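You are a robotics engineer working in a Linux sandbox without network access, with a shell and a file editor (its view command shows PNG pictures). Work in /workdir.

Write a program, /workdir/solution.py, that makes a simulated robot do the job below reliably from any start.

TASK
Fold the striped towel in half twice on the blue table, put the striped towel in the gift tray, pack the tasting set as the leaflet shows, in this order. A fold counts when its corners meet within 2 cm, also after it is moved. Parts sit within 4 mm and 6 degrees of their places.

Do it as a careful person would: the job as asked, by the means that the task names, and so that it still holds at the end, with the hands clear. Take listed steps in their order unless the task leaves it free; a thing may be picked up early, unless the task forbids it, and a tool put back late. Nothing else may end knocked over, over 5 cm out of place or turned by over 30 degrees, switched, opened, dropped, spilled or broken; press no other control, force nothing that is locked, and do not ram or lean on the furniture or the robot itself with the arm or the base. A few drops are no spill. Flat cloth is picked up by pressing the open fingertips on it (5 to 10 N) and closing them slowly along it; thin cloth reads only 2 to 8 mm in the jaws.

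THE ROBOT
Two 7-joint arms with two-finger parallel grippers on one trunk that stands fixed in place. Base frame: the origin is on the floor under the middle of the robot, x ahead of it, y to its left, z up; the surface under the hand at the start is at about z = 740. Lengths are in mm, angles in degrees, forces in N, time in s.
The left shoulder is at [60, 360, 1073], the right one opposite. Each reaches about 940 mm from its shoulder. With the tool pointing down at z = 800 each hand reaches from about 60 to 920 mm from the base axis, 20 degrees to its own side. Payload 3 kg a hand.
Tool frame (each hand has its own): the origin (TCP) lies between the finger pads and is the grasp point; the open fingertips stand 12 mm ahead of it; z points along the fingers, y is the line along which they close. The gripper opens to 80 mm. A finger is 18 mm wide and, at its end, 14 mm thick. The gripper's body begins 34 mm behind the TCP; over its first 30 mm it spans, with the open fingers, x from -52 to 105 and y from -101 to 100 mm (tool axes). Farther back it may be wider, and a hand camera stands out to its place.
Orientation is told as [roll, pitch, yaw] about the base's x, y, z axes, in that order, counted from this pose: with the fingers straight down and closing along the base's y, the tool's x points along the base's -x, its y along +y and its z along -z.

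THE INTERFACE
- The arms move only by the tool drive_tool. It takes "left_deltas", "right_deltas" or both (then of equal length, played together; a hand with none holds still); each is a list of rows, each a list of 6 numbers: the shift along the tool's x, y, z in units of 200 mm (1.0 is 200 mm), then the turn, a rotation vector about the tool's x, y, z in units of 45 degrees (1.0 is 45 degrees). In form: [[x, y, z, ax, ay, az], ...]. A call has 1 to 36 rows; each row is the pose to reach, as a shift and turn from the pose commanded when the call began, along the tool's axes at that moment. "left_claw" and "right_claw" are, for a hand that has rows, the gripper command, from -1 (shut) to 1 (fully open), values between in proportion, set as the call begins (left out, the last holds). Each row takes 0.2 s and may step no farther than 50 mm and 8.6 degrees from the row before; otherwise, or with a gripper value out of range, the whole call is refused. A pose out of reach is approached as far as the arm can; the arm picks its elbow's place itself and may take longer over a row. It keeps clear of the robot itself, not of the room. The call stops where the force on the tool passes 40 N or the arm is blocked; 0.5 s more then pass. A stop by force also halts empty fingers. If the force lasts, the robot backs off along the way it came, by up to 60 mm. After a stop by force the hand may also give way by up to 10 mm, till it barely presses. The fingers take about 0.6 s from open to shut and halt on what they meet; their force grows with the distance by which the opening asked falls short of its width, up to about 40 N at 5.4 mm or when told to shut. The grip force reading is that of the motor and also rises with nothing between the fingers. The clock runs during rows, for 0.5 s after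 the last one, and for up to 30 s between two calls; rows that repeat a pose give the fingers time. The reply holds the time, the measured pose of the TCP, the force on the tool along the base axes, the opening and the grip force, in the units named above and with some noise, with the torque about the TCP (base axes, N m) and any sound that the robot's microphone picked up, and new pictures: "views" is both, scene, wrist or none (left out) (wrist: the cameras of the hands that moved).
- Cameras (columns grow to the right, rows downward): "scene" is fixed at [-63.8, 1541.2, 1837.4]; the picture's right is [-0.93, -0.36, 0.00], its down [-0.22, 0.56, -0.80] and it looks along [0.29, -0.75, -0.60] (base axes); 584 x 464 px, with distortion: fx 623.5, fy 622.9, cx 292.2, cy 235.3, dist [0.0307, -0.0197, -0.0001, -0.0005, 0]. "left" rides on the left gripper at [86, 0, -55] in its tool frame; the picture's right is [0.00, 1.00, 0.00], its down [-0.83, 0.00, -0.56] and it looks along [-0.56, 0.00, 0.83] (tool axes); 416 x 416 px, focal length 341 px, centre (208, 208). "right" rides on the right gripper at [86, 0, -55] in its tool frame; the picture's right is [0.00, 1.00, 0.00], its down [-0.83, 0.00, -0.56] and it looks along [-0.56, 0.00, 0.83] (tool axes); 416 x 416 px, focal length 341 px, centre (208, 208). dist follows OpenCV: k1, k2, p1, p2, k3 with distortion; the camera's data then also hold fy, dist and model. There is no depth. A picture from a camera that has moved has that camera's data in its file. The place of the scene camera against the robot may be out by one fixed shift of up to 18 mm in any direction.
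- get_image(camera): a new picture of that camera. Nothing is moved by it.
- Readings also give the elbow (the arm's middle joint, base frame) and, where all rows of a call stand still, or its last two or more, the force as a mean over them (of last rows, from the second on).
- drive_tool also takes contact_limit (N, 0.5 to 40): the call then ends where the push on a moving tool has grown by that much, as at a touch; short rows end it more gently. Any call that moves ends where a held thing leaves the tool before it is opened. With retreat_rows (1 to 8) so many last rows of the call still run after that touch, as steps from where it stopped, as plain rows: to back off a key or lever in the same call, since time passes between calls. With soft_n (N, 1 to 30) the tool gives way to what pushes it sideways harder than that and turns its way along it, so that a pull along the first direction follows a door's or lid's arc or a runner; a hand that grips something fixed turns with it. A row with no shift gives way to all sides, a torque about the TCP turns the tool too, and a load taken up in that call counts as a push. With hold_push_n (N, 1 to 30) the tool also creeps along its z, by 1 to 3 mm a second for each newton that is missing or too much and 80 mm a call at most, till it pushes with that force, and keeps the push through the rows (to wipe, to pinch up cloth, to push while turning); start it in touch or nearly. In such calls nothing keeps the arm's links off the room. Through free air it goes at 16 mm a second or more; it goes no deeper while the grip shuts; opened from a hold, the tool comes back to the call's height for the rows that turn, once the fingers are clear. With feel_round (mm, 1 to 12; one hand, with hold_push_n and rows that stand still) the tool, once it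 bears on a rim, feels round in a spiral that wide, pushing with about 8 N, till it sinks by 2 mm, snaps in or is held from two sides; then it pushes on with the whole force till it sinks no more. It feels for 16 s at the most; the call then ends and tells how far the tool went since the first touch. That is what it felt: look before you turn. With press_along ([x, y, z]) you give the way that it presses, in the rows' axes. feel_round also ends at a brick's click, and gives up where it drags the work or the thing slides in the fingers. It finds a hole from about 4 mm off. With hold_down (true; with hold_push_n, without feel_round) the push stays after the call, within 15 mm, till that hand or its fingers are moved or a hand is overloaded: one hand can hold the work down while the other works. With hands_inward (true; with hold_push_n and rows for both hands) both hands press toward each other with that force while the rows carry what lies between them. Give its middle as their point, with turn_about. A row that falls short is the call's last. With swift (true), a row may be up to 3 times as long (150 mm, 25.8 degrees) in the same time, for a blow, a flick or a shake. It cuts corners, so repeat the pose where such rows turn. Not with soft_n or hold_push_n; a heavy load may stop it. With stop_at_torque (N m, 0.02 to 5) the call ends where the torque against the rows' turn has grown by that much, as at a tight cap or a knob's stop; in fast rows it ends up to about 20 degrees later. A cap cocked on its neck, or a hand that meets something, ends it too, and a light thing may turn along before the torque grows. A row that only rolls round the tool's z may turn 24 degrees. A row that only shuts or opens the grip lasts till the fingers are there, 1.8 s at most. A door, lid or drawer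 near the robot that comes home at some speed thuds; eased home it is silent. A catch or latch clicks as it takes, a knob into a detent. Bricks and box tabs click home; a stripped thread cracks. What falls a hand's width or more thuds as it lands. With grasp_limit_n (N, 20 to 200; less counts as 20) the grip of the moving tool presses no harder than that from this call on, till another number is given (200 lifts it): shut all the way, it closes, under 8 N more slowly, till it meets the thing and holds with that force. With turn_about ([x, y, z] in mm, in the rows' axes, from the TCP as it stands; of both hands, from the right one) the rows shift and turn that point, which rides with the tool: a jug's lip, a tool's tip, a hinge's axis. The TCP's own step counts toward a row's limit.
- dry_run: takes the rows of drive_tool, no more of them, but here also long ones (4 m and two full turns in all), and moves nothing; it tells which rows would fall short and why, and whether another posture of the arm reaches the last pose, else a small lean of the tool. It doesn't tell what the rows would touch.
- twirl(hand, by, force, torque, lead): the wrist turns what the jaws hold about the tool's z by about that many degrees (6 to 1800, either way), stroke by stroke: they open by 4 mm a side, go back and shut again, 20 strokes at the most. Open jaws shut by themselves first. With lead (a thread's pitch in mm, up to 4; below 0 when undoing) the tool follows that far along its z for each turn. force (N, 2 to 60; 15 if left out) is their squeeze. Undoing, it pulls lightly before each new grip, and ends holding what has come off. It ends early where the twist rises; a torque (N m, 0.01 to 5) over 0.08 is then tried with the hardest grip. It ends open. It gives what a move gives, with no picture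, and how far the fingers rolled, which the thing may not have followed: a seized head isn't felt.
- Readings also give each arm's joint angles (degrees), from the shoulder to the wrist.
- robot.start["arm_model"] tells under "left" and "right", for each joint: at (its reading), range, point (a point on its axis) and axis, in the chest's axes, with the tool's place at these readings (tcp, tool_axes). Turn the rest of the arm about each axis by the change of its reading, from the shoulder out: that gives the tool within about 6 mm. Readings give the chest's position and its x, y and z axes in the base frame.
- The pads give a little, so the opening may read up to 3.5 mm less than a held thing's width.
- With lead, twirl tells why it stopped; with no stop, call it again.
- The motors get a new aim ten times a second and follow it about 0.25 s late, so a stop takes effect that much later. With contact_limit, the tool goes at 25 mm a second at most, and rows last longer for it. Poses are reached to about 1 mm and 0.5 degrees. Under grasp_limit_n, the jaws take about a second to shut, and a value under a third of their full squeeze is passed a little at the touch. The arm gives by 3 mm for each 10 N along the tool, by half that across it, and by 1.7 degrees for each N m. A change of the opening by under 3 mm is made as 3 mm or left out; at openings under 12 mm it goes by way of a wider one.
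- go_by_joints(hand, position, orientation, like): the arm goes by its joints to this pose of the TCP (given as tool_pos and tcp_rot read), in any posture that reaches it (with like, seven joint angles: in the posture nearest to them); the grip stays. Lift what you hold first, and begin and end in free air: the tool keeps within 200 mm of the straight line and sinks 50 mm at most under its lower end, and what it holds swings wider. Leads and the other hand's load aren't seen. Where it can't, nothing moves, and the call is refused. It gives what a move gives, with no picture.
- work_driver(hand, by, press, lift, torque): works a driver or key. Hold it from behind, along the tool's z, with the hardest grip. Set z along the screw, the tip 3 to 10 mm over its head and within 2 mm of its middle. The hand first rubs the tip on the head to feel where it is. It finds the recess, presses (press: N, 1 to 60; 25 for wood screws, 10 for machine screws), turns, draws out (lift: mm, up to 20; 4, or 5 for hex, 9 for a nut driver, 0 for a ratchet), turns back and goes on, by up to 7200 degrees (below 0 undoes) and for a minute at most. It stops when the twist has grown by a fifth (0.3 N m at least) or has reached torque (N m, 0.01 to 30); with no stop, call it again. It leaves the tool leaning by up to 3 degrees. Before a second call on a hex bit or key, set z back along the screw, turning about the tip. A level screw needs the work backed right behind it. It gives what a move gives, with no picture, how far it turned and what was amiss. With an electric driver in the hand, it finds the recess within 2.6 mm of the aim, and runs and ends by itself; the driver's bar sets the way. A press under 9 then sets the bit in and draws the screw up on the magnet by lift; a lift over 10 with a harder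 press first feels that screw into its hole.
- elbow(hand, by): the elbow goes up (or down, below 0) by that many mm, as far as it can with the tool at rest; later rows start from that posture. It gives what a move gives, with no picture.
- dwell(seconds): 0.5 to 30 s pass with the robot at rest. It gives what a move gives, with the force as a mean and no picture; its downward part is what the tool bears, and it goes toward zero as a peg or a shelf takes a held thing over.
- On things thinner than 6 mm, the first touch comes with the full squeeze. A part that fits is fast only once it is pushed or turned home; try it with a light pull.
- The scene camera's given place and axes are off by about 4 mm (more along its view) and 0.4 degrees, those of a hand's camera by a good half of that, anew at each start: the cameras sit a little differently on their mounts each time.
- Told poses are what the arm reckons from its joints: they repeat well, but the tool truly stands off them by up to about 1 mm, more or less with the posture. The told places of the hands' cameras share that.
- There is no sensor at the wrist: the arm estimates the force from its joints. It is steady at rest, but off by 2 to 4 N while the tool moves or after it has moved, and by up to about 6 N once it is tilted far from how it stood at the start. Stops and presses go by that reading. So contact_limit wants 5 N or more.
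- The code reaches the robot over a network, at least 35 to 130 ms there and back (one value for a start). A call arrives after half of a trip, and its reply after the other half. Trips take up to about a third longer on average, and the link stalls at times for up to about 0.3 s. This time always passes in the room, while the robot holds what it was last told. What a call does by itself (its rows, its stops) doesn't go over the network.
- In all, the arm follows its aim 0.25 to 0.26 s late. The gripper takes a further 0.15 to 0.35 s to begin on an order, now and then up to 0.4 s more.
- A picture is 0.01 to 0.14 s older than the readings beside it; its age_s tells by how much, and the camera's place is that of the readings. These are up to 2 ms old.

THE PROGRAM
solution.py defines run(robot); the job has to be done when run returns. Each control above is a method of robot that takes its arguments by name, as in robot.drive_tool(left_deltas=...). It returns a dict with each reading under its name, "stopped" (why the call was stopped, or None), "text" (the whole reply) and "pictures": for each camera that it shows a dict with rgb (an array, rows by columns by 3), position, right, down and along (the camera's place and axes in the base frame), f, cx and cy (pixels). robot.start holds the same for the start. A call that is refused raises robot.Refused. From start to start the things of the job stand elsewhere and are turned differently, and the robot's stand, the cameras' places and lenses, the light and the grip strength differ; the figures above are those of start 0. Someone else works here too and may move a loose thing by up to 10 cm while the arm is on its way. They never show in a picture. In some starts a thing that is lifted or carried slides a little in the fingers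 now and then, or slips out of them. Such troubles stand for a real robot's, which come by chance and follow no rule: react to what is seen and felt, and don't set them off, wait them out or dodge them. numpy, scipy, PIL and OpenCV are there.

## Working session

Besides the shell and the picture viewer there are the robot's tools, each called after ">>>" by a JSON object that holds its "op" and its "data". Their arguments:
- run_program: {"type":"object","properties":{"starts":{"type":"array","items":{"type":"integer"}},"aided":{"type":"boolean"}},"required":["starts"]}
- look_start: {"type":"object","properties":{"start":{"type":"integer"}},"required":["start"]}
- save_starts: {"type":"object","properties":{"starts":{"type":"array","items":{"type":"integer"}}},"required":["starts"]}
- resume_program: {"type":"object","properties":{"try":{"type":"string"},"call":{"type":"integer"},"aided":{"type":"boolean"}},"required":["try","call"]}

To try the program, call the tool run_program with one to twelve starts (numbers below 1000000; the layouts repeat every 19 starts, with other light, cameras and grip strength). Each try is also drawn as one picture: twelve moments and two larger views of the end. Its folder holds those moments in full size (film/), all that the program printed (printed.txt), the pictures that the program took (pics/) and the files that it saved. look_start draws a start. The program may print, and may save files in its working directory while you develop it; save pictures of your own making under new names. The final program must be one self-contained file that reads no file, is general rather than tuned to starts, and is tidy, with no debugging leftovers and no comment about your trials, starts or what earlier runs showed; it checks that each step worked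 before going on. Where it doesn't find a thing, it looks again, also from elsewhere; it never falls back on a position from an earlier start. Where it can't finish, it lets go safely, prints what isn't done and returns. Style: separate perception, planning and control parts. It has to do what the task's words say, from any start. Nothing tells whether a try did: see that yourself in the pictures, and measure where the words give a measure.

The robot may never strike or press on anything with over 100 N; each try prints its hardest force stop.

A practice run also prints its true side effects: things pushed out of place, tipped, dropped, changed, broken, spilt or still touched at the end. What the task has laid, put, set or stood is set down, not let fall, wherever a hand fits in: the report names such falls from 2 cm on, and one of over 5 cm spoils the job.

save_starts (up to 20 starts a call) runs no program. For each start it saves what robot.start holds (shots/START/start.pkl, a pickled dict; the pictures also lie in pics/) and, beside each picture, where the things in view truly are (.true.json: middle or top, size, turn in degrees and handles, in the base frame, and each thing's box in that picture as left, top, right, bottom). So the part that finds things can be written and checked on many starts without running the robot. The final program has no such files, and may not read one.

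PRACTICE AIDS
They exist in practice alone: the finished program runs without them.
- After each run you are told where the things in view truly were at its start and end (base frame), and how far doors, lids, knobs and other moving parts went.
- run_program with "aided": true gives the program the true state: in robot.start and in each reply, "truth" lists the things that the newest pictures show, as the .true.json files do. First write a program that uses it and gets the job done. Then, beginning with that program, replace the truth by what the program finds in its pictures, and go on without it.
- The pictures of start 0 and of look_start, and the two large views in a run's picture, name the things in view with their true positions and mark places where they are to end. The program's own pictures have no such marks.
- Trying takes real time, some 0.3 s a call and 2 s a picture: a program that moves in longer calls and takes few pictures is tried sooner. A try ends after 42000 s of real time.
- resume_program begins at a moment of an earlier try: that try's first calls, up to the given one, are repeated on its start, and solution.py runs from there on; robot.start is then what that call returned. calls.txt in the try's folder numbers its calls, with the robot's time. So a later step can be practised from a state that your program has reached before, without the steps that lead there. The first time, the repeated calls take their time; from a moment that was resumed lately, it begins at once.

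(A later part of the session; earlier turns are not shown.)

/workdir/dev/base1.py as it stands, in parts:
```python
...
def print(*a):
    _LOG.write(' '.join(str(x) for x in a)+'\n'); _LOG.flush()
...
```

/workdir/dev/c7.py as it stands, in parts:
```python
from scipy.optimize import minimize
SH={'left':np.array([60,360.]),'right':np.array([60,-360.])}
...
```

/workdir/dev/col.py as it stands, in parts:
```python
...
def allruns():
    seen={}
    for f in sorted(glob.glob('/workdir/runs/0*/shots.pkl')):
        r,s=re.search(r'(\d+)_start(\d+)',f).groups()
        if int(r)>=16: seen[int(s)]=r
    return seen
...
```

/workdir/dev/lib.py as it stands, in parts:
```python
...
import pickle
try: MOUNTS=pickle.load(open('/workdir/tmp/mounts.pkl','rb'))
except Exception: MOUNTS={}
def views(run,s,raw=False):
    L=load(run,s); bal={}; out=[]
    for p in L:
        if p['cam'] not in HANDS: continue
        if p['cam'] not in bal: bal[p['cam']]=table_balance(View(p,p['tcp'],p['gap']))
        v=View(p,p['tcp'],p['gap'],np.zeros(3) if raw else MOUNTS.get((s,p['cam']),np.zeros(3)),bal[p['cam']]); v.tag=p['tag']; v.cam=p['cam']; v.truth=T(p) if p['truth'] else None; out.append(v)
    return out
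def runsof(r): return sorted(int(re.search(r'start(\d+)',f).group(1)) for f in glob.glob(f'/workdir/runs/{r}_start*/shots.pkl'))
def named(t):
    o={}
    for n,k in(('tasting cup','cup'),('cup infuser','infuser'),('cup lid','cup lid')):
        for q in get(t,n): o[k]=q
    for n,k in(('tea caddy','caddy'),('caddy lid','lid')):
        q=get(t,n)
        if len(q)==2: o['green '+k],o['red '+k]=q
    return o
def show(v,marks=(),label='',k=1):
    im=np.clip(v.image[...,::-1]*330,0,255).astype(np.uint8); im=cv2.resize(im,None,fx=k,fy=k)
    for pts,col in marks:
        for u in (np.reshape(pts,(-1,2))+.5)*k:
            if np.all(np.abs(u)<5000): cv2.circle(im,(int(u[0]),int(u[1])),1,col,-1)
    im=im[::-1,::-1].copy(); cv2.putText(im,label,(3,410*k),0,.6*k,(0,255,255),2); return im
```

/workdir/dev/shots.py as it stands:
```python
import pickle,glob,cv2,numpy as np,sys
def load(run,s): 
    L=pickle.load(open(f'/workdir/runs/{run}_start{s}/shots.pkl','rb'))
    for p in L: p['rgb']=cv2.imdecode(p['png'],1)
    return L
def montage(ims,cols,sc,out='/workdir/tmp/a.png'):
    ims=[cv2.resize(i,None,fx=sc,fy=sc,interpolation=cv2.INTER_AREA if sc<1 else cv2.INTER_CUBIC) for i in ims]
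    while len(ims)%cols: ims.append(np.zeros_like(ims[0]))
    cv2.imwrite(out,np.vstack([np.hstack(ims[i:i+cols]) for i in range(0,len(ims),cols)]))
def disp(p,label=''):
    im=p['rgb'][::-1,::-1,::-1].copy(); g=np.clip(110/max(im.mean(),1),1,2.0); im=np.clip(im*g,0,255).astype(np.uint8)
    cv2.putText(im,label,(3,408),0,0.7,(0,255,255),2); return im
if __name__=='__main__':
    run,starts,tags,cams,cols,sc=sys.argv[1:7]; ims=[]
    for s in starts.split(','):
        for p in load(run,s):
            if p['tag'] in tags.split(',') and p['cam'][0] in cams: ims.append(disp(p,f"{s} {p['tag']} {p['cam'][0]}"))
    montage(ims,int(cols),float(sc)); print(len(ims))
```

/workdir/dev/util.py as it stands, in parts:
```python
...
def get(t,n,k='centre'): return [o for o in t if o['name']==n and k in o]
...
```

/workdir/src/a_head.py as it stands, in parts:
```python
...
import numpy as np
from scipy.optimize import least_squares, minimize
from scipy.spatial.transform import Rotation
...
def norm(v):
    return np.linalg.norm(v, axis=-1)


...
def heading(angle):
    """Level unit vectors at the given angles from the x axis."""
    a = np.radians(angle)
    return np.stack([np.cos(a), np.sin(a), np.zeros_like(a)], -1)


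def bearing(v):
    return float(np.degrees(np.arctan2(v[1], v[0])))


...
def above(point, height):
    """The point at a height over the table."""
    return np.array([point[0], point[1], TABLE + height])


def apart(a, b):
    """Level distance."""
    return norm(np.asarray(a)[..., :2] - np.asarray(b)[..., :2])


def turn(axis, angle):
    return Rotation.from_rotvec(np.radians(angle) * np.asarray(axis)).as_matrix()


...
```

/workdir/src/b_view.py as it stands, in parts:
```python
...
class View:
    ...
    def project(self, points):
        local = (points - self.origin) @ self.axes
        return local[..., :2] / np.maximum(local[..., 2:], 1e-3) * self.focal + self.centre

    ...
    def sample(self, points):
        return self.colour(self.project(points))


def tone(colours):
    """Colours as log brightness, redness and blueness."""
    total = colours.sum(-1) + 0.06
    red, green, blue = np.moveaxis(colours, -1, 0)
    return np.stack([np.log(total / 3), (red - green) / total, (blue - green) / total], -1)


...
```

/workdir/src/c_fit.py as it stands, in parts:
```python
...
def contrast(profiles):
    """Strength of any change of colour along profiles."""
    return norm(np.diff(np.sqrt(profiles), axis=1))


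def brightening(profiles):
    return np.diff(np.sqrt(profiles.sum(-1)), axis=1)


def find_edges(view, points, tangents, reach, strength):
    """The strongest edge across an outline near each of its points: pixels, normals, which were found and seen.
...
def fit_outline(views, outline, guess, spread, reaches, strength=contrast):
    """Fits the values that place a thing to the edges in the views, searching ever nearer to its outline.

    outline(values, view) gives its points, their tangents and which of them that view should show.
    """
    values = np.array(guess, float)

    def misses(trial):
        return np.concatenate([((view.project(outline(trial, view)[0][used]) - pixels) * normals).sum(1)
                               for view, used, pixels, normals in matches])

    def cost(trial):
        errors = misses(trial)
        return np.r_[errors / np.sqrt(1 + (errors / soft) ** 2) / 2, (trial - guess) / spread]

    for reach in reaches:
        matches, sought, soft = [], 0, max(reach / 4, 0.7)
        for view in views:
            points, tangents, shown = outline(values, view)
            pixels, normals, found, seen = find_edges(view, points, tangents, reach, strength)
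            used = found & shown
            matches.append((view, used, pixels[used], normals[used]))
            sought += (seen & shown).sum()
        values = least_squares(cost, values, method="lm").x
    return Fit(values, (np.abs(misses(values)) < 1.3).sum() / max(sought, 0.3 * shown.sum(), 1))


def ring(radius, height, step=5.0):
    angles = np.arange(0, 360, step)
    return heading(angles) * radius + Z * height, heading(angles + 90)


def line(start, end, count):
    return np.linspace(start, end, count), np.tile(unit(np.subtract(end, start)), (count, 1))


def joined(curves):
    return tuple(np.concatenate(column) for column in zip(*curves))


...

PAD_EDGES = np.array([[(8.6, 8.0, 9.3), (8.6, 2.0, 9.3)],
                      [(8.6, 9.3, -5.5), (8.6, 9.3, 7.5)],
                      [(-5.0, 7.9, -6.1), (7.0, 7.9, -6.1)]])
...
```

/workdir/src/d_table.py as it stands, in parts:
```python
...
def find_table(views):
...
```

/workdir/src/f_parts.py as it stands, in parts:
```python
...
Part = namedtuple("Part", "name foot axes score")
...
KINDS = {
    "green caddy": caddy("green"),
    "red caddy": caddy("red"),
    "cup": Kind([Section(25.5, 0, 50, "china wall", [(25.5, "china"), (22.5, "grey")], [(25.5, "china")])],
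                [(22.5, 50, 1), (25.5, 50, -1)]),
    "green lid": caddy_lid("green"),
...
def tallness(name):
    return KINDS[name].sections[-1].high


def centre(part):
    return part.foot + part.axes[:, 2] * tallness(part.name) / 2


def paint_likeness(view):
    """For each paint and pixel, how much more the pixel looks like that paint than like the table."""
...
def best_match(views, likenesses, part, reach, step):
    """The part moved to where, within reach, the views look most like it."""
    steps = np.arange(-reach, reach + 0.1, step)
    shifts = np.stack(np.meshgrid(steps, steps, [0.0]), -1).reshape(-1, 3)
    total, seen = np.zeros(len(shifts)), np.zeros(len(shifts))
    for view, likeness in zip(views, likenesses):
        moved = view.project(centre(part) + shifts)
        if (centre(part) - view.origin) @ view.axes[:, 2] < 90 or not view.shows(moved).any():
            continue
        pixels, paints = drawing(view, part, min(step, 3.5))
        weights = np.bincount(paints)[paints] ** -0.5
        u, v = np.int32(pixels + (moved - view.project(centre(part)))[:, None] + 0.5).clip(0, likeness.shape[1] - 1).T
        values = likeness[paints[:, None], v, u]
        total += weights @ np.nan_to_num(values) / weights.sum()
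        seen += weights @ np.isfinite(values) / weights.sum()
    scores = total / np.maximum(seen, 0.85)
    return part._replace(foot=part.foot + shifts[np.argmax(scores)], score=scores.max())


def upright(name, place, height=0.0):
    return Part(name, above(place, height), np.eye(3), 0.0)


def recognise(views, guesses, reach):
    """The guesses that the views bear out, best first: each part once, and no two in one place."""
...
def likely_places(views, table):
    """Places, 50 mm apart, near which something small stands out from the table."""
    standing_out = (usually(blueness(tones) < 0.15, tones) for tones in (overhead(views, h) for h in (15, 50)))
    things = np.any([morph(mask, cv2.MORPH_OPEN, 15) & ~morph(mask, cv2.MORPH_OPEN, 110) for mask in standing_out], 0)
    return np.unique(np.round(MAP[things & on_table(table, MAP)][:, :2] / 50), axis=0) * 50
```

```bash
cd /workdir; cat > dev/t13.py <<'E'
exec(open('/workdir/dev/lib.py').read())
for s,r in allruns().items():
    A=views(r,s); V=[v for v in A if v.tag=='survey']; tb=find_table(V); P=likely_places(V,tb); T_=named(V[0].truth); L=[paint_likeness(v) for v in V]
    out=[]
    for n in KINDS:
        R=sorted((best_match(V,L,upright(n,p),25,5) for p in P),key=lambda p:-p.score)[:12]; R=[best_match(V,L,p,4.5,1.5) for p in R]
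        tru=[p.score for p in R if n in T_ and apart(p.foot,T_[n]['centre'])<12]
        oth=[p.score for p in R if any(apart(p.foot,o['centre'])<38 for k,o in T_.items() if k!=n)]
        bg=[p for p in R if all(apart(p.foot,o['centre'])>38 for o in T_.values())]; b=max(bg,key=lambda p:p.score,default=None)
        out.append('%2d/%2d/%2d'%(100*max(tru+[0]),100*max(oth+[0]),100*b.score if b else 0)+(str(b.foot[:2].astype(int)) if b and b.score>.55 else ''))
    v=V[1]; t=tone(v.sample(above(T_['infuser']['centre'],40)+ring(22,0)[0])) if 'infuser' in T_ else np.zeros((1,3))
    print('%3d'%s,*out,np.nanmedian(t,0))
E
python dev/t13.py 2>/dev/null
```

```text
  0 69/63/49 68/52/49 72/46/27 69/33/ 0 68/38/26 82/43/62[ 841 -143] 83/33/ 0 [-0.36 -0.02  0.02]
  1 68/49/43 75/49/44 71/45/23 69/33/26 70/38/25 80/53/54 85/40/ 0 [-0.42 -0.02  0.02]
 11 73/50/39 74/54/40 72/41/25 71/34/19 66/37/ 0 82/52/48 82/41/ 0 [-0.26 -0.02  0.02]
 13 71/51/45 77/53/47  0/46/27 70/34/ 0 72/41/ 0 86/ 0/62[ 872 -340] 84/27/23 [-0.42 -0.02  0.01]
 14 69/51/45 66/51/46 70/47/24 67/34/ 0 68/38/26 77/51/56[ 225 -588] 83/36/ 0 [-0.32 -0.02  0.01]
 19 70/62/40 68/53/42 72/46/26 68/34/ 0 68/37/24 82/ 0/63[838 241] 81/38/ 0 [-0.36 -0.03  0.02]
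  2 74/45/38 72/52/40 72/46/29 70/37/ 0 67/41/21 85/50/55[ 877 -150] 81/39/ 0 [-0.4  -0.02  0.02]
  3 75/56/44 78/54/45 72/46/25 72/32/ 0 72/37/ 0 85/55/59[863 160] 81/38/ 0 [-0.35 -0.02  0.02]
 38 73/58/47 64/55/48 73/46/25 72/34/ 0 68/38/25 88/47/59[ 844 -136] 85/32/ 0 [-0.35 -0.02  0.01]
 57 72/62/46 67/55/47 72/45/26 71/33/ 0 68/38/23 83/ 0/62[ 843 -138] 84/33/ 0 [-0.38 -0.03  0.02]
  8 69/46/47 73/47/49 75/51/27 65/35/ 0 68/42/22 86/49/62[ 879 -160] 79/34/ 0 [-0.46 -0.03  0.01]
  9 64/43/55[ 430 -293] 69/47/56[ 430 -293] 67/45/35 60/33/19 60/35/28 65/46/66[ 825 -190] 72/32/ 0 [-0.34 -0.01  0.01]
 10 57/50/48 79/43/49 73/46/26 70/48/ 0 68/36/22 78/ 0/59[815 108] 82/35/ 0 [-0.45 -0.03  0.02]
 18 78/42/41 69/46/42 72/42/26 73/40/ 0 70/47/22 62/50/61[ 879 -122] 84/37/25 [-0.35 -0.03  0.02]
 27 74/46/43 73/52/44 73/50/ 0 70/33/ 0 68/41/22 83/50/61[ 878 -156] 84/37/ 0 [-0.38 -0.03  0.02]
 46 64/45/44 69/45/46 67/50/26 68/34/ 0 69/37/22 80/50/62[ 879 -156] 77/34/ 0 [-0.39 -0.02  0.01]
 12 70/50/44 74/52/45 73/46/25 64/33/ 0 68/38/25 81/47/60[876 162] 83/37/ 0 [-0.28 -0.02  0.02]
 16 66/44/49 59/47/50 73/45/ 0 64/34/ 0 68/37/23 69/ 0/58[806 156] 76/36/26 [-0.37 -0.04  0.02]
  5 72/44/43 67/49/44 71/45/ 0 66/34/ 0 58/35/29 81/ 0/57[686  20] 82/41/ 0 [-0.36 -0.02  0.02]
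  7 75/49/43 69/50/45 68/42/29 67/36/ 0 68/34/24 83/54/73[866 118] 80/41/ 0 [-0.37 -0.02  0.02]
```

```bash
cd /workdir; python - <<'E'
s=open('/workdir/src/f_parts.py').read()
s=s.replace('''        values = likeness[paints[:, None], v, u]
''','''        values = likeness[paints[:, None], v, u]
        band = paints == 0
        values[band] -= 0.8 * likeness[np.unique(paints)[1:, None, None], v[band], u[band]].max(0, initial=0)
''')
s+='''

def part_outline(name, foot, axes, view, whole):
    """A part's rims, and with whole also its silhouette: points, tangents, which show, which get brighter."""
    kind, eye = KINDS[name], (view.origin - foot) @ axes
    curves = []
    for radius, height, change in kind.rims:
        points, tangents = ring(radius, height)
        curves.append((points, tangents * (change or 1), np.full(len(points), True), np.full(len(points), change != 0)))
    for section in kind.sections if whole else ():
        points, tangents = ring(section.radius, section.low)
        curves.append((points, tangents, points[:, :2] @ eye[:2] > 1.3 * section.radius ** 2, np.full(len(points), False)))
        grazing = np.degrees(np.arccos(min(section.radius / norm(eye[:2]), 1.0)))
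        count = int((section.high - section.low) / 3)
        for side in (-1, 1):
            at = heading(bearing(eye) + side * grazing) * section.radius
            points, tangents = line(at + Z * (section.low + 1), at + Z * (section.high - 1), count)
            curves.append((points, tangents, np.full(count, True), np.full(count, False)))
    points, tangents, shown, brighter = joined(curves)
    rays = eye - points
    for section in kind.sections:
        for height in (section.low, section.high):
            crossing = points + rays * (height - points[:, 2:]) / rays[:, 2:]
            shown &= ~((points[:, 2] < height - 1.5) & (norm(crossing[:, :2]) < section.radius + 0.5) & (
                points[:, 2] < section.low))
    return foot + points @ axes.T, tangents @ axes.T, shown, brighter


def fit_part(views, name, place, guess, spread, reaches, whole=False):
    """Fits the values from which place gives a part's foot and axes."""
    brighter = part_outline(name, *place(guess), views[0], whole)[3]
    fit = fit_outline(views, lambda values, view: part_outline(name, *place(values), view, whole)[:3], guess, spread,
                      reaches, lambda profiles: np.where(brighter[:, None], brightening(profiles), contrast(profiles)))
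    return Part(name, *place(fit.values), fit.support)


def measure_standing(view, part):
    """The exact place of an upright part; its score is the share of its rims that were found."""
    def place(values):
        return np.r_[values, part.foot[2]], np.eye(3)

    return fit_part([view], part.name, place, part.foot[:2], [5.0, 5.0], (8, 4, 3))


def measure_held(view, part):
    """The exact place of a part in the jaws, which may have slid and turned between the pads."""
    position, rotation = view.tool

    def place(values):
        swing = turn(rotation[:, 1], values[3])
        return position + rotation @ values[:3] + swing @ (part.foot - position), swing @ part.axes

    def fit(guess):
        return fit_part([view], part.name, place, np.array(guess, float), [4, 1, 4, 5], (14, 8, 4, 3), True)

    best = fit((0, 0, 0, 0))
    if best.score < 0.7:
        others = [fit((x, 0, z, swing)) for x in (-5, 0, 5) for z in (-4, 0, 4, 8) for swing in (-14, 0, 14)]
        best = max(others + [best], key=lambda each: each.score)
    return best
'''
open('/workdir/src/f_parts.py','w').write(s)
E
python dev/t13.py 2>/dev/null | awk '{print}' | cut -c1-110 | grep -E '^ +(0|9|10|18|7|16|5) '
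cat > dev/t14.py <<'E'
exec(open('/workdir/dev/lib.py').read())
import time
N={'cup':'cup','cadA':'green caddy','cadB':'red caddy','lidA':'green lid','lidB':'red lid','inf':'infuser','clid':'cup lid'}; GZ={'cup':42,'cadA':52,'cadB':52,'lidA':15,'lidB':15,'inf':45,'clid':23}
RS={k:[] for k in N}; RH={k:[] for k in N}; ims=[]
def nearest(v,k,p):
    nm={'cup':'tasting cup','cad':'tea caddy','lid':'caddy lid','inf':'cup infuser','cli':'cup lid'}[k[:3]]; L=get(v.truth,nm)
    return min(L,key=lambda o:norm(np.array(o['centre'])-p)) if L else None
for s in runsof('020'):
    A=views('020',s)
    for i,v in enumerate(A):
        k=v.tag.split('_')[0].rstrip('LR')
        if k not in N: continue
        n=N[k]
        if v.tag.endswith('_hover'):
            p=v.tool[0]+v.tool[1][:,2]*80; o=nearest(v,k,p)
            if o is None or o['tilt']>3 or apart(o['centre'],p)>30: continue
            z0=o['foot_top_z'][0]-740; F=recognise([v],[upright(n,np.array(o['centre'][:2])+[7,-9],z0)],30)
            if n not in F: print('miss',s,v.tag); continue
            m=measure_standing(v,F[n]); RS[k].append(np.r_[((m.foot-o['centre'])*[1,1,0]@v.tool[1])[:2],norm(m.foot-F[n].foot),m.score,F[n].score])
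        if v.tag.endswith(('_held','_aim','_over')) and v.gap>10:
            p,R=v.tool; pit=np.degrees(np.arccos(-R[2,2])); g=Part(n,p-Z*GZ[k],np.eye(3),0); o=nearest(v,k,p)
            if o is None or norm(np.array(o['centre'])-p)>45: continue
            m=measure_held(v,g); tl=np.degrees(np.arccos(m.axes[2,2].clip(-1,1)))
            RH[k].append(np.r_[(centre(m)-o['centre'])@R,tl-o['tilt'],m.score,(m.foot-g.foot)@R,o['tilt']])
            if s==16 and v.tag.endswith('aim') or m.score<.55:
                P,_,sh,_=part_outline(n,m.foot,m.axes,v,True); ims.append(show(v,[(v.project(P[sh]),(255,0,255))],f'{s} {v.tag} {m.score:.2f}'))
for k in N:
    a=np.array(RS[k]); print(k,len(a),a.mean(0),a.std(0)[:3],a.min(0)[3:])
for k in N:
    a=np.array(RH[k]); print(k,len(a),np.median(a,0),a.std(0),a[:,4].min().round(2))
print(len(ims)); montage(ims[:15],5,.85)
E
time python dev/t14.py
```

```text
  0 68/63/33 64/52/34 70/44/24 66/32/ 0 64/38/21 76/38/51 83/30/ 0 [-0.36 -0.02  0.02]
  9 63/43/38 67/47/39 64/41/30 55/33/18 59/33/25 55/45/54 69/28/ 0 [-0.34 -0.01  0.01]
 10 56/50/34 78/41/35 72/43/ 0 67/46/ 0 62/34/18 68/ 0/48 80/32/ 0 [-0.45 -0.03  0.02]
 18 78/41/31 66/46/32 70/40/24 70/39/ 0 65/44/16 57/49/56[ 879 -122] 83/35/ 0 [-0.35 -0.03  0.02]
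 16 66/44/35 57/47/37 70/43/ 0 58/34/ 0 63/37/19 59/41/43 75/32/ 0 [-0.37 -0.04  0.02]
  5 72/44/32 65/49/33 67/43/ 0 61/34/ 0 49/35/25 72/49/47 81/39/ 0 [-0.36 -0.02  0.02]
  7 74/49/27 68/50/28 64/41/23 62/35/19 61/34/20 77/51/59[866 118] 80/39/ 0 [-0.37 -0.02  0.02]
Still running in the background as job /tmp/bash_jobs.1000/8a43e7df260d (pid 6483).
```

View /workdir/tmp/a.png

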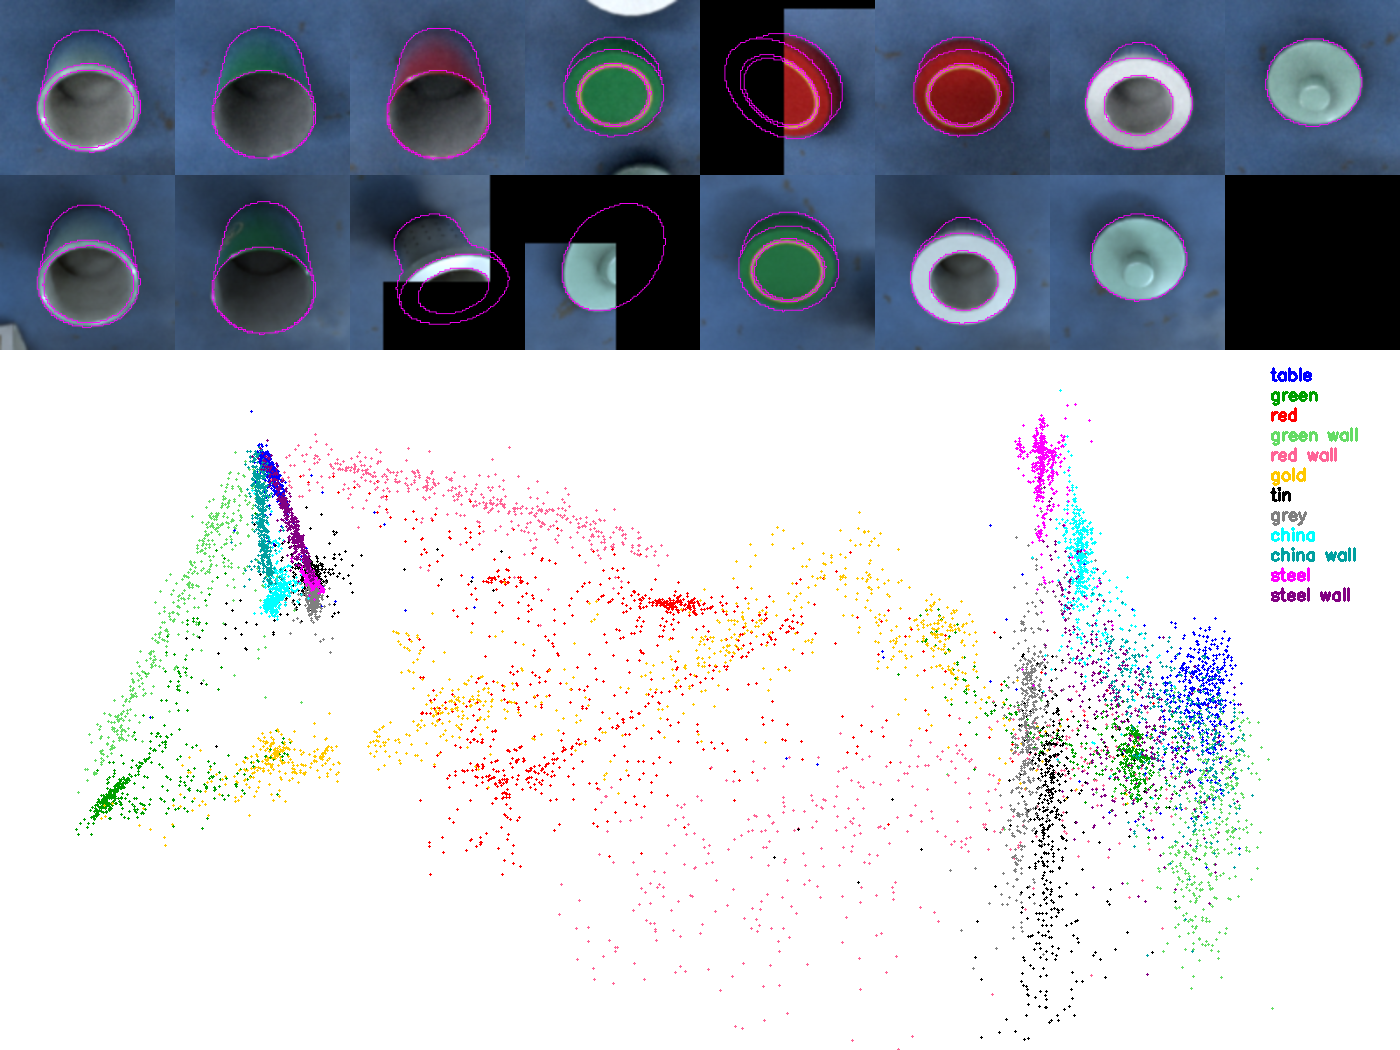

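```bash
cd /workdir; kill -- -$(cat /tmp/bash_jobs.1000/8a43e7df260d/pid); python - <<'E'
s=open('/workdir/src/c_fit.py').read()
a=s.index("    def cost(trial):"); b=s.index("    for reach in reaches:")
s=s[:a]+s[b:]
s=s.replace("matches, sought, soft = [], 0, max(reach / 4, 0.7)","matches, sought = [], 0")
s=s.replace('''        values = least_squares(cost, values, method="lm").x
''','''        errors = misses(values)
        slopes = np.column_stack([misses(values + 0.01 * step) - errors for step in np.diag(spread)]) / 0.01
        change = np.zeros(len(values))
        for soft in np.geomspace(reach, max(reach / 5, 0.7), 6):
            weighted = slopes.T / (1 + ((errors + slopes @ change) / soft) ** 2) ** 2 / 4
            change = -np.linalg.solve(weighted @ slopes + np.eye(len(values)), weighted @ errors + (values - guess) / spread)
        values = values + change * spread
''')
open('/workdir/src/c_fit.py','w').write(s)
s=open('/workdir/src/a_head.py').read()
s=s.replace("import least_squares, minimize","import minimize")
open('/workdir/src/a_head.py','w').write(s)
s=open('/workdir/src/f_parts.py').read()
a=s.index("        weights = np.bincount(paints)[paints] ** -0.5"); b=s.index("    scores = total")
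s=s[:a]+'''        u, v = np.int32(pixels + (moved - view.project(centre(part)))[:, None] + 0.5).clip(0, likeness.shape[1] - 1).T
        values, used = likeness[paints[:, None], v, u], np.unique(paints)
        band = paints == 0
        values[band] -= 0.5 * likeness[used[1:, None, None], v[band], u[band]].max(0, initial=0)
        members = np.float32(paints == used[:, None])
        areas, shown = members.sum(1, keepdims=True), members @ np.isfinite(values)
        weights = shown / np.sqrt(areas) / np.sqrt(areas).sum()
        total += (weights * np.sqrt((members @ np.nan_to_num(values) / np.maximum(shown, 1)).clip(0))).sum(0)
        seen += weights.sum(0)
'''+s[b:]
s=s.replace("scores = total / np.maximum(seen, 0.85)","scores = (total / np.maximum(seen, 0.85)) ** 2")
open('/workdir/src/f_parts.py','w').write(s)
E
timeout 280 python dev/t13.py 2>/dev/null | cut -c1-100 | grep -E '^ +(0|9|10|18|7|16|5) ' &
sed -i 's/if best.score < 0.7:/if best.score < 0.0:/' src/f_parts.py; time timeout 400 python dev/t14.py; wait
```

```text
miss 0 cupR_hover
miss 0 cadAR_hover
miss 0 lidAR_hover
miss 0 infR_hover
miss 0 clidR_hover
miss 2 cupR_hover
miss 2 cadAR_hover
miss 2 cadBR_hover
miss 2 lidAR_hover
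miss 2 lidBR_hover
miss 2 infR_hover
miss 2 clidR_hover
miss 5 cadAR_hover
miss 5 cadBR_hover
miss 5 lidAR_hover
miss 5 infR_hover
miss 7 cadAR_hover
miss 7 cadBR_hover
miss 7 lidAR_hover
miss 7 infR_hover
miss 7 clidR_hover
miss 8 cupR_hover
miss 8 cadAR_hover
miss 8 cadBR_hover
miss 8 lidAR_hover
miss 8 lidBR_hover
miss 8 infR_hover
miss 9 cupR_hover
miss 9 cadAR_hover
miss 9 cadBR_hover
miss 9 lidAR_hover
miss 9 lidBR_hover
miss 9 infR_hover
miss 9 clidR_hover
miss 10 cupR_hover
miss 10 cadAR_hover
miss 10 cadBR_hover
miss 10 lidBR_hover
miss 10 clidR_hover
miss 11 cupR_hover
miss 11 cadAR_hover
miss 11 cadBR_hover
miss 12 cupR_hover
miss 12 cadAR_hover
miss 12 cadBR_hover
miss 12 lidAR_hover
miss 12 clidR_hover
miss 13 cupR_hover
miss 13 cadAR_hover
miss 13 cadBR_hover
miss 13 infR_hover
miss 13 clidR_hover
miss 16 cupR_hover
miss 16 cadAR_hover
miss 16 lidAR_hover
miss 16 infR_hover
miss 16 clidR_hover
miss 18 cupR_hover
miss 18 cadAR_hover
miss 18 cadBR_hover
miss 18 lidAR_hover
miss 18 lidBR_hover
miss 18 clidR_hover
cup 11 [-0.5   0.39  0.66  0.92  0.77] [1.06 0.45 0.22] [0.74 0.68]
cadA 12 [-1.26  0.11  0.68  0.87  0.78] [0.55 0.48 0.27] [0.74 0.72]
cadB 11 [-1.27  0.04  0.49  0.87  0.79] [0.51 0.47 0.15] [0.82 0.72]
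lidA 11 [-0.38  0.2   0.61  0.81  0.84] [0.74 0.49 0.28] [0.56 0.78]
lidB 10 [-0.47  0.25  0.74  0.83  0.81] [0.86 0.31 0.23] [0.49 0.69]
inf 10 [-0.27  0.32  0.95  0.9   0.83] [0.61 0.4  0.46] [0.78 0.72]
clid 11 [-0.53  0.27  0.75  0.98  0.89] [0.53 0.44 0.25] [0.89 0.82]
cup 40 [-1.6  -0.02 -1.63  3.22  0.72 -2.89 -0.02 -2.06  0.  ] [0.61 0.62 0.98 1.3  0.13 0.87 0.31 0.92 0.46] 0.44
cadA 48 [-0.46 -0.02 -1.24  0.77  0.88 -1.18 -0.08 -1.2   0.  ] [0.71 0.56 0.87 0.62 0.12 0.71 0.45 0.85 0.45] 0.6
cadB 43 [-0.28  0.19 -1.61  0.99  0.89 -1.04  0.05 -1.48  0.  ] [0.81 0.52 0.98 0.77 0.12 1.24 0.35 1.08 0.39] 0.53
lidA 42 [-0.77 -0.09 -0.66  0.79  0.84 -0.87 -0.   -0.68  0.  ] [ 0.91  0.54  0.77 44.63  0.18  1.25  0.38  0.72 46.  ] 0.26
lidB 35 [-0.38 -0.07 -0.57  0.71  0.82 -0.39 -0.07 -0.29  0.  ] [1.07 0.55 0.77 1.89 0.16 1.19 0.34 0.74 1.5 ] 0.27
inf 30 [-1.16 -0.09  0.13  0.84  0.59 -1.67 -0.05 -0.03  0.  ] [0.93 0.45 1.47 4.14 0.09 1.36 0.24 1.06 4.84] 0.21
clid 39 [-0.89  0.1   0.15  0.58  0.79 -1.32 -0.04  0.5   0.  ] [0.83 0.54 0.76 1.76 0.16 1.09 0.35 0.75 0.45] 0.31
38
  0 69/57/27 66/40/27 71/31/16 66/23/15 63/18/19 78/32/52 82/30/17 [-0.36 -0.02  0.02]
  9 63/30/37 67/37/37 65/29/19 55/21/15 58/28/19 58/39/54 69/27/18 [-0.34 -0.01  0.01]
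 10 42/33/33 79/28/33 72/33/ 0 67/40/15 63/28/17 70/ 0/43 80/32/18 [-0.45 -0.03  0.02]
 18 78/29/26 66/29/26 70/29/16 71/34/14 66/39/17 47/39/55[ 874 -121] 83/34/21 [-0.35 -0.03  0.02]
 16 66/34/31 57/33/33 71/30/ 0 60/28/15 64/20/18 62/ 0/43 75/33/21 [-0.37 -0.04  0.02]
  5 72/32/27 65/34/27 68/29/ 0 62/28/16 51/24/20 74/ 0/47 80/39/18 [-0.36 -0.02  0.02]
  7 74/44/22 67/38/25 65/30/ 0 63/29/15 63/21/19 79/44/51 79/38/18 [-0.37 -0.02  0.02]
real	0m17.768s
user	0m17.411s
sys	0m0.267s
```

View /workdir/tmp/a.png

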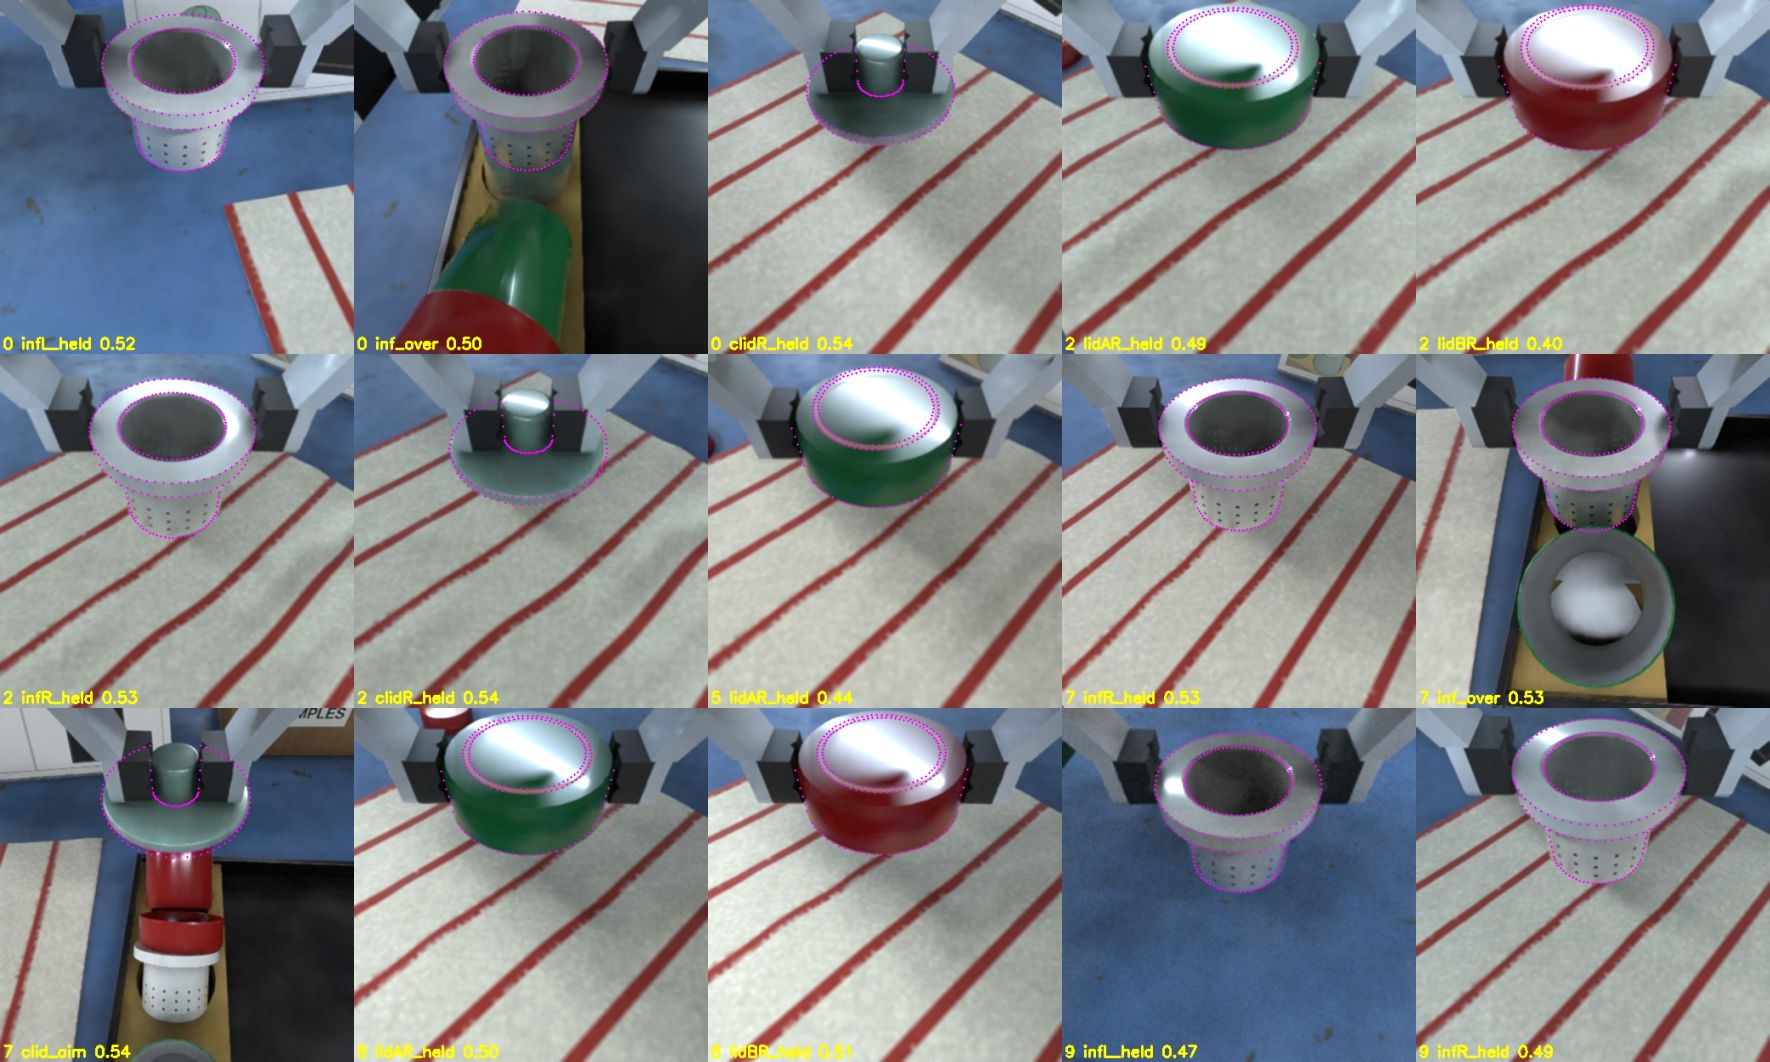

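```bash
cd /workdir; python - <<'E'
s=open('/workdir/src/c_fit.py').read()
s=s.replace("8.6, 8.0, 9.3","8.8, 8.0, 9.7").replace("8.6, 2.0, 9.3","8.8, 2.0, 9.7").replace("(8.6, 9.3, -5.5), (8.6, 9.3, 7.5)","(8.8, 9.3, -5.0), (8.8, 9.3, 8.0)").replace("-6.1","-5.7")
open('/workdir/src/c_fit.py','w').write(s)
import pickle,numpy as np
M=pickle.load(open('/workdir/tmp/mounts.pkl','rb')); pickle.dump({k:v+[.2,0,.4] for k,v in M.items()},open('/workdir/tmp/mounts.pkl','wb'))
E
cat > dev/t15.py <<'E'
exec(open('/workdir/dev/t14.py').read().split("for s in runsof")[0])
from scipy.optimize import least_squares
D={}
for s in runsof('020'):
    for v in views('020',s):
        k=v.tag.split('_')[0].rstrip('LR')
        if k not in N: continue
        held=v.tag.endswith(('_held','_aim','_over')) and v.gap>10
        p=v.tool[0]+v.tool[1][:,2]*(0 if held else 80); o=nearest(v,k,p)
        if not(held or v.tag.endswith('_hover')) or o is None or o['tilt']>0 or apart(o['centre'],p)>30 or held and abs(o['centre'][2]-p[2])>40: continue
        foot=np.array(o['centre'],float)-Z*tallness(N[k])/2
        if not held: foot[2]=o['foot_top_z'][0]
        D.setdefault(k[:3],[]).append((v,foot,held))
CUR={'cup':[(22.5,50,1,0),(25.5,50,0,0),(25.5,2,0,1)],'cad':[(24.6,64,0,0),(25,0,0,1)],'lid':[(18,18,1,0),(19.7,18,-1,0),(27,18,0,0),(27,0,0,1)],'inf':[(17.5,40,1,0),(27,40,0,0),(27,34,0,1),(19.5,0,0,1)],'cli':[(27,10,0,0),(27,8,0,1),(8,25,0,0)]}
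for k,C in CUR.items():
    G=np.array([c[:2] for c in C],float); O=np.zeros((len(D[k]),3))
    for reach in(8,5,3,3):
        M=[]
        for i,(v,foot,held) in enumerate(D[k]):
            for j,c in enumerate(C):
                if c[3] and not held: continue
                P,Tn=ring(*G[j]); eye=v.origin-foot; px,n,f,_=find_edges(v,P+foot+O[i],Tn*(c[2] or 1),reach if held else reach*.7,brightening if c[2] else contrast)
                if c[3]: f&=P[:,:2]@eye[:2]>1.5*G[j][0]**2
                if k=='cli' and j==0 and held: continue
                M.append((i,j,v,foot,f,px[f],n[f]))
        U=ring(1,0)[0]
        def res(g,O): return [((v.project(U[f]*g[j,0]+Z*g[j,1]+foot+O[i])-px)*n).sum(1) for i,j,v,foot,f,px,n in M]
        e=np.concatenate(res(G,O)); I=np.concatenate([np.full(m[4].sum(),m[0]) for m in M]); J=np.zeros((len(e),G.size+O.size))
        for q in range(G.size): d=np.zeros(G.size); d[q]=.01; J[:,q]=(np.concatenate(res(G+d.reshape(G.shape),O))-e)/.01
        for q in range(3): J[np.arange(len(e)),G.size+3*I+q]=(np.concatenate(res(G,O+np.eye(3)[q]*.01))-e)/.01
        pri=np.r_[np.full(G.size,1e-2),np.full(O.size,1/.6**2)]; x0=np.r_[np.zeros(G.size),O.ravel()]; ch=np.zeros(len(pri))
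        for soft in np.geomspace(reach,1,6):
            W=J.T/(1+((e+J@ch)/soft)**2)**2/2; ch=-np.linalg.solve(W@J+np.diag(pri),W@e+pri*x0)
        G=G+ch[:G.size].reshape(G.shape); O=O+ch[G.size:].reshape(O.shape)
    E=res(G,O); hd=np.array([d[2] for d in D[k]]); Ot=np.array([o@d[0].tool[1] for o,d in zip(O,D[k])])
    print(k,len(D[k]),G.ravel(),[round(float(np.mean(np.abs(np.concatenate([e for e,m in zip(E,M) if m[1]==j]))<1.3)),2) for j in range(len(C))],'held',Ot[hd].mean(0),Ot[hd].std(0),'hover',Ot[~hd].mean(0))
E
time timeout 500 python dev/t15.py
```

```text
cup 49 [22.25 49.83 25.49 49.87 24.9   3.67] [0.98, 0.95, 0.94] held [-0.    0.11 -0.03] [0.39 0.53 0.51] hover [0.03 0.26 0.03]
cad 118 [24.38 64.34 25.    2.17] [0.9, 0.96] held [0.05 0.07 0.07] [0.52 0.49 0.46] hover [-0.23  0.06 -0.14]
lid 100 [18.26 18.26 20.09 18.29 25.4  18.01 27.1   1.14] [0.99, 1.0, 0.96, 0.97] held [-0.09 -0.07  0.07] [0.52 0.45 0.43] hover [ 0.06  0.21 -0.12]
inf 45 [17.29 38.89 27.05 39.93 27.06 33.92 20.47  2.69] [0.99, 0.99, 0.98, 0.94] held [-0.15 -0.06  0.05] [0.45 0.4  0.49] hover [ 0.16  0.18 -0.07]
cli 53 [26.9  10.81 26.71  7.22  8.11 24.32] [0.99, 0.9, 0.94] held [-0.1   0.03 -0.08] [0.36 0.34 0.42] hover [0.28 0.26 0.13]
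real	0m7.020s
user	0m9.356s
sys	0m0.714s
```

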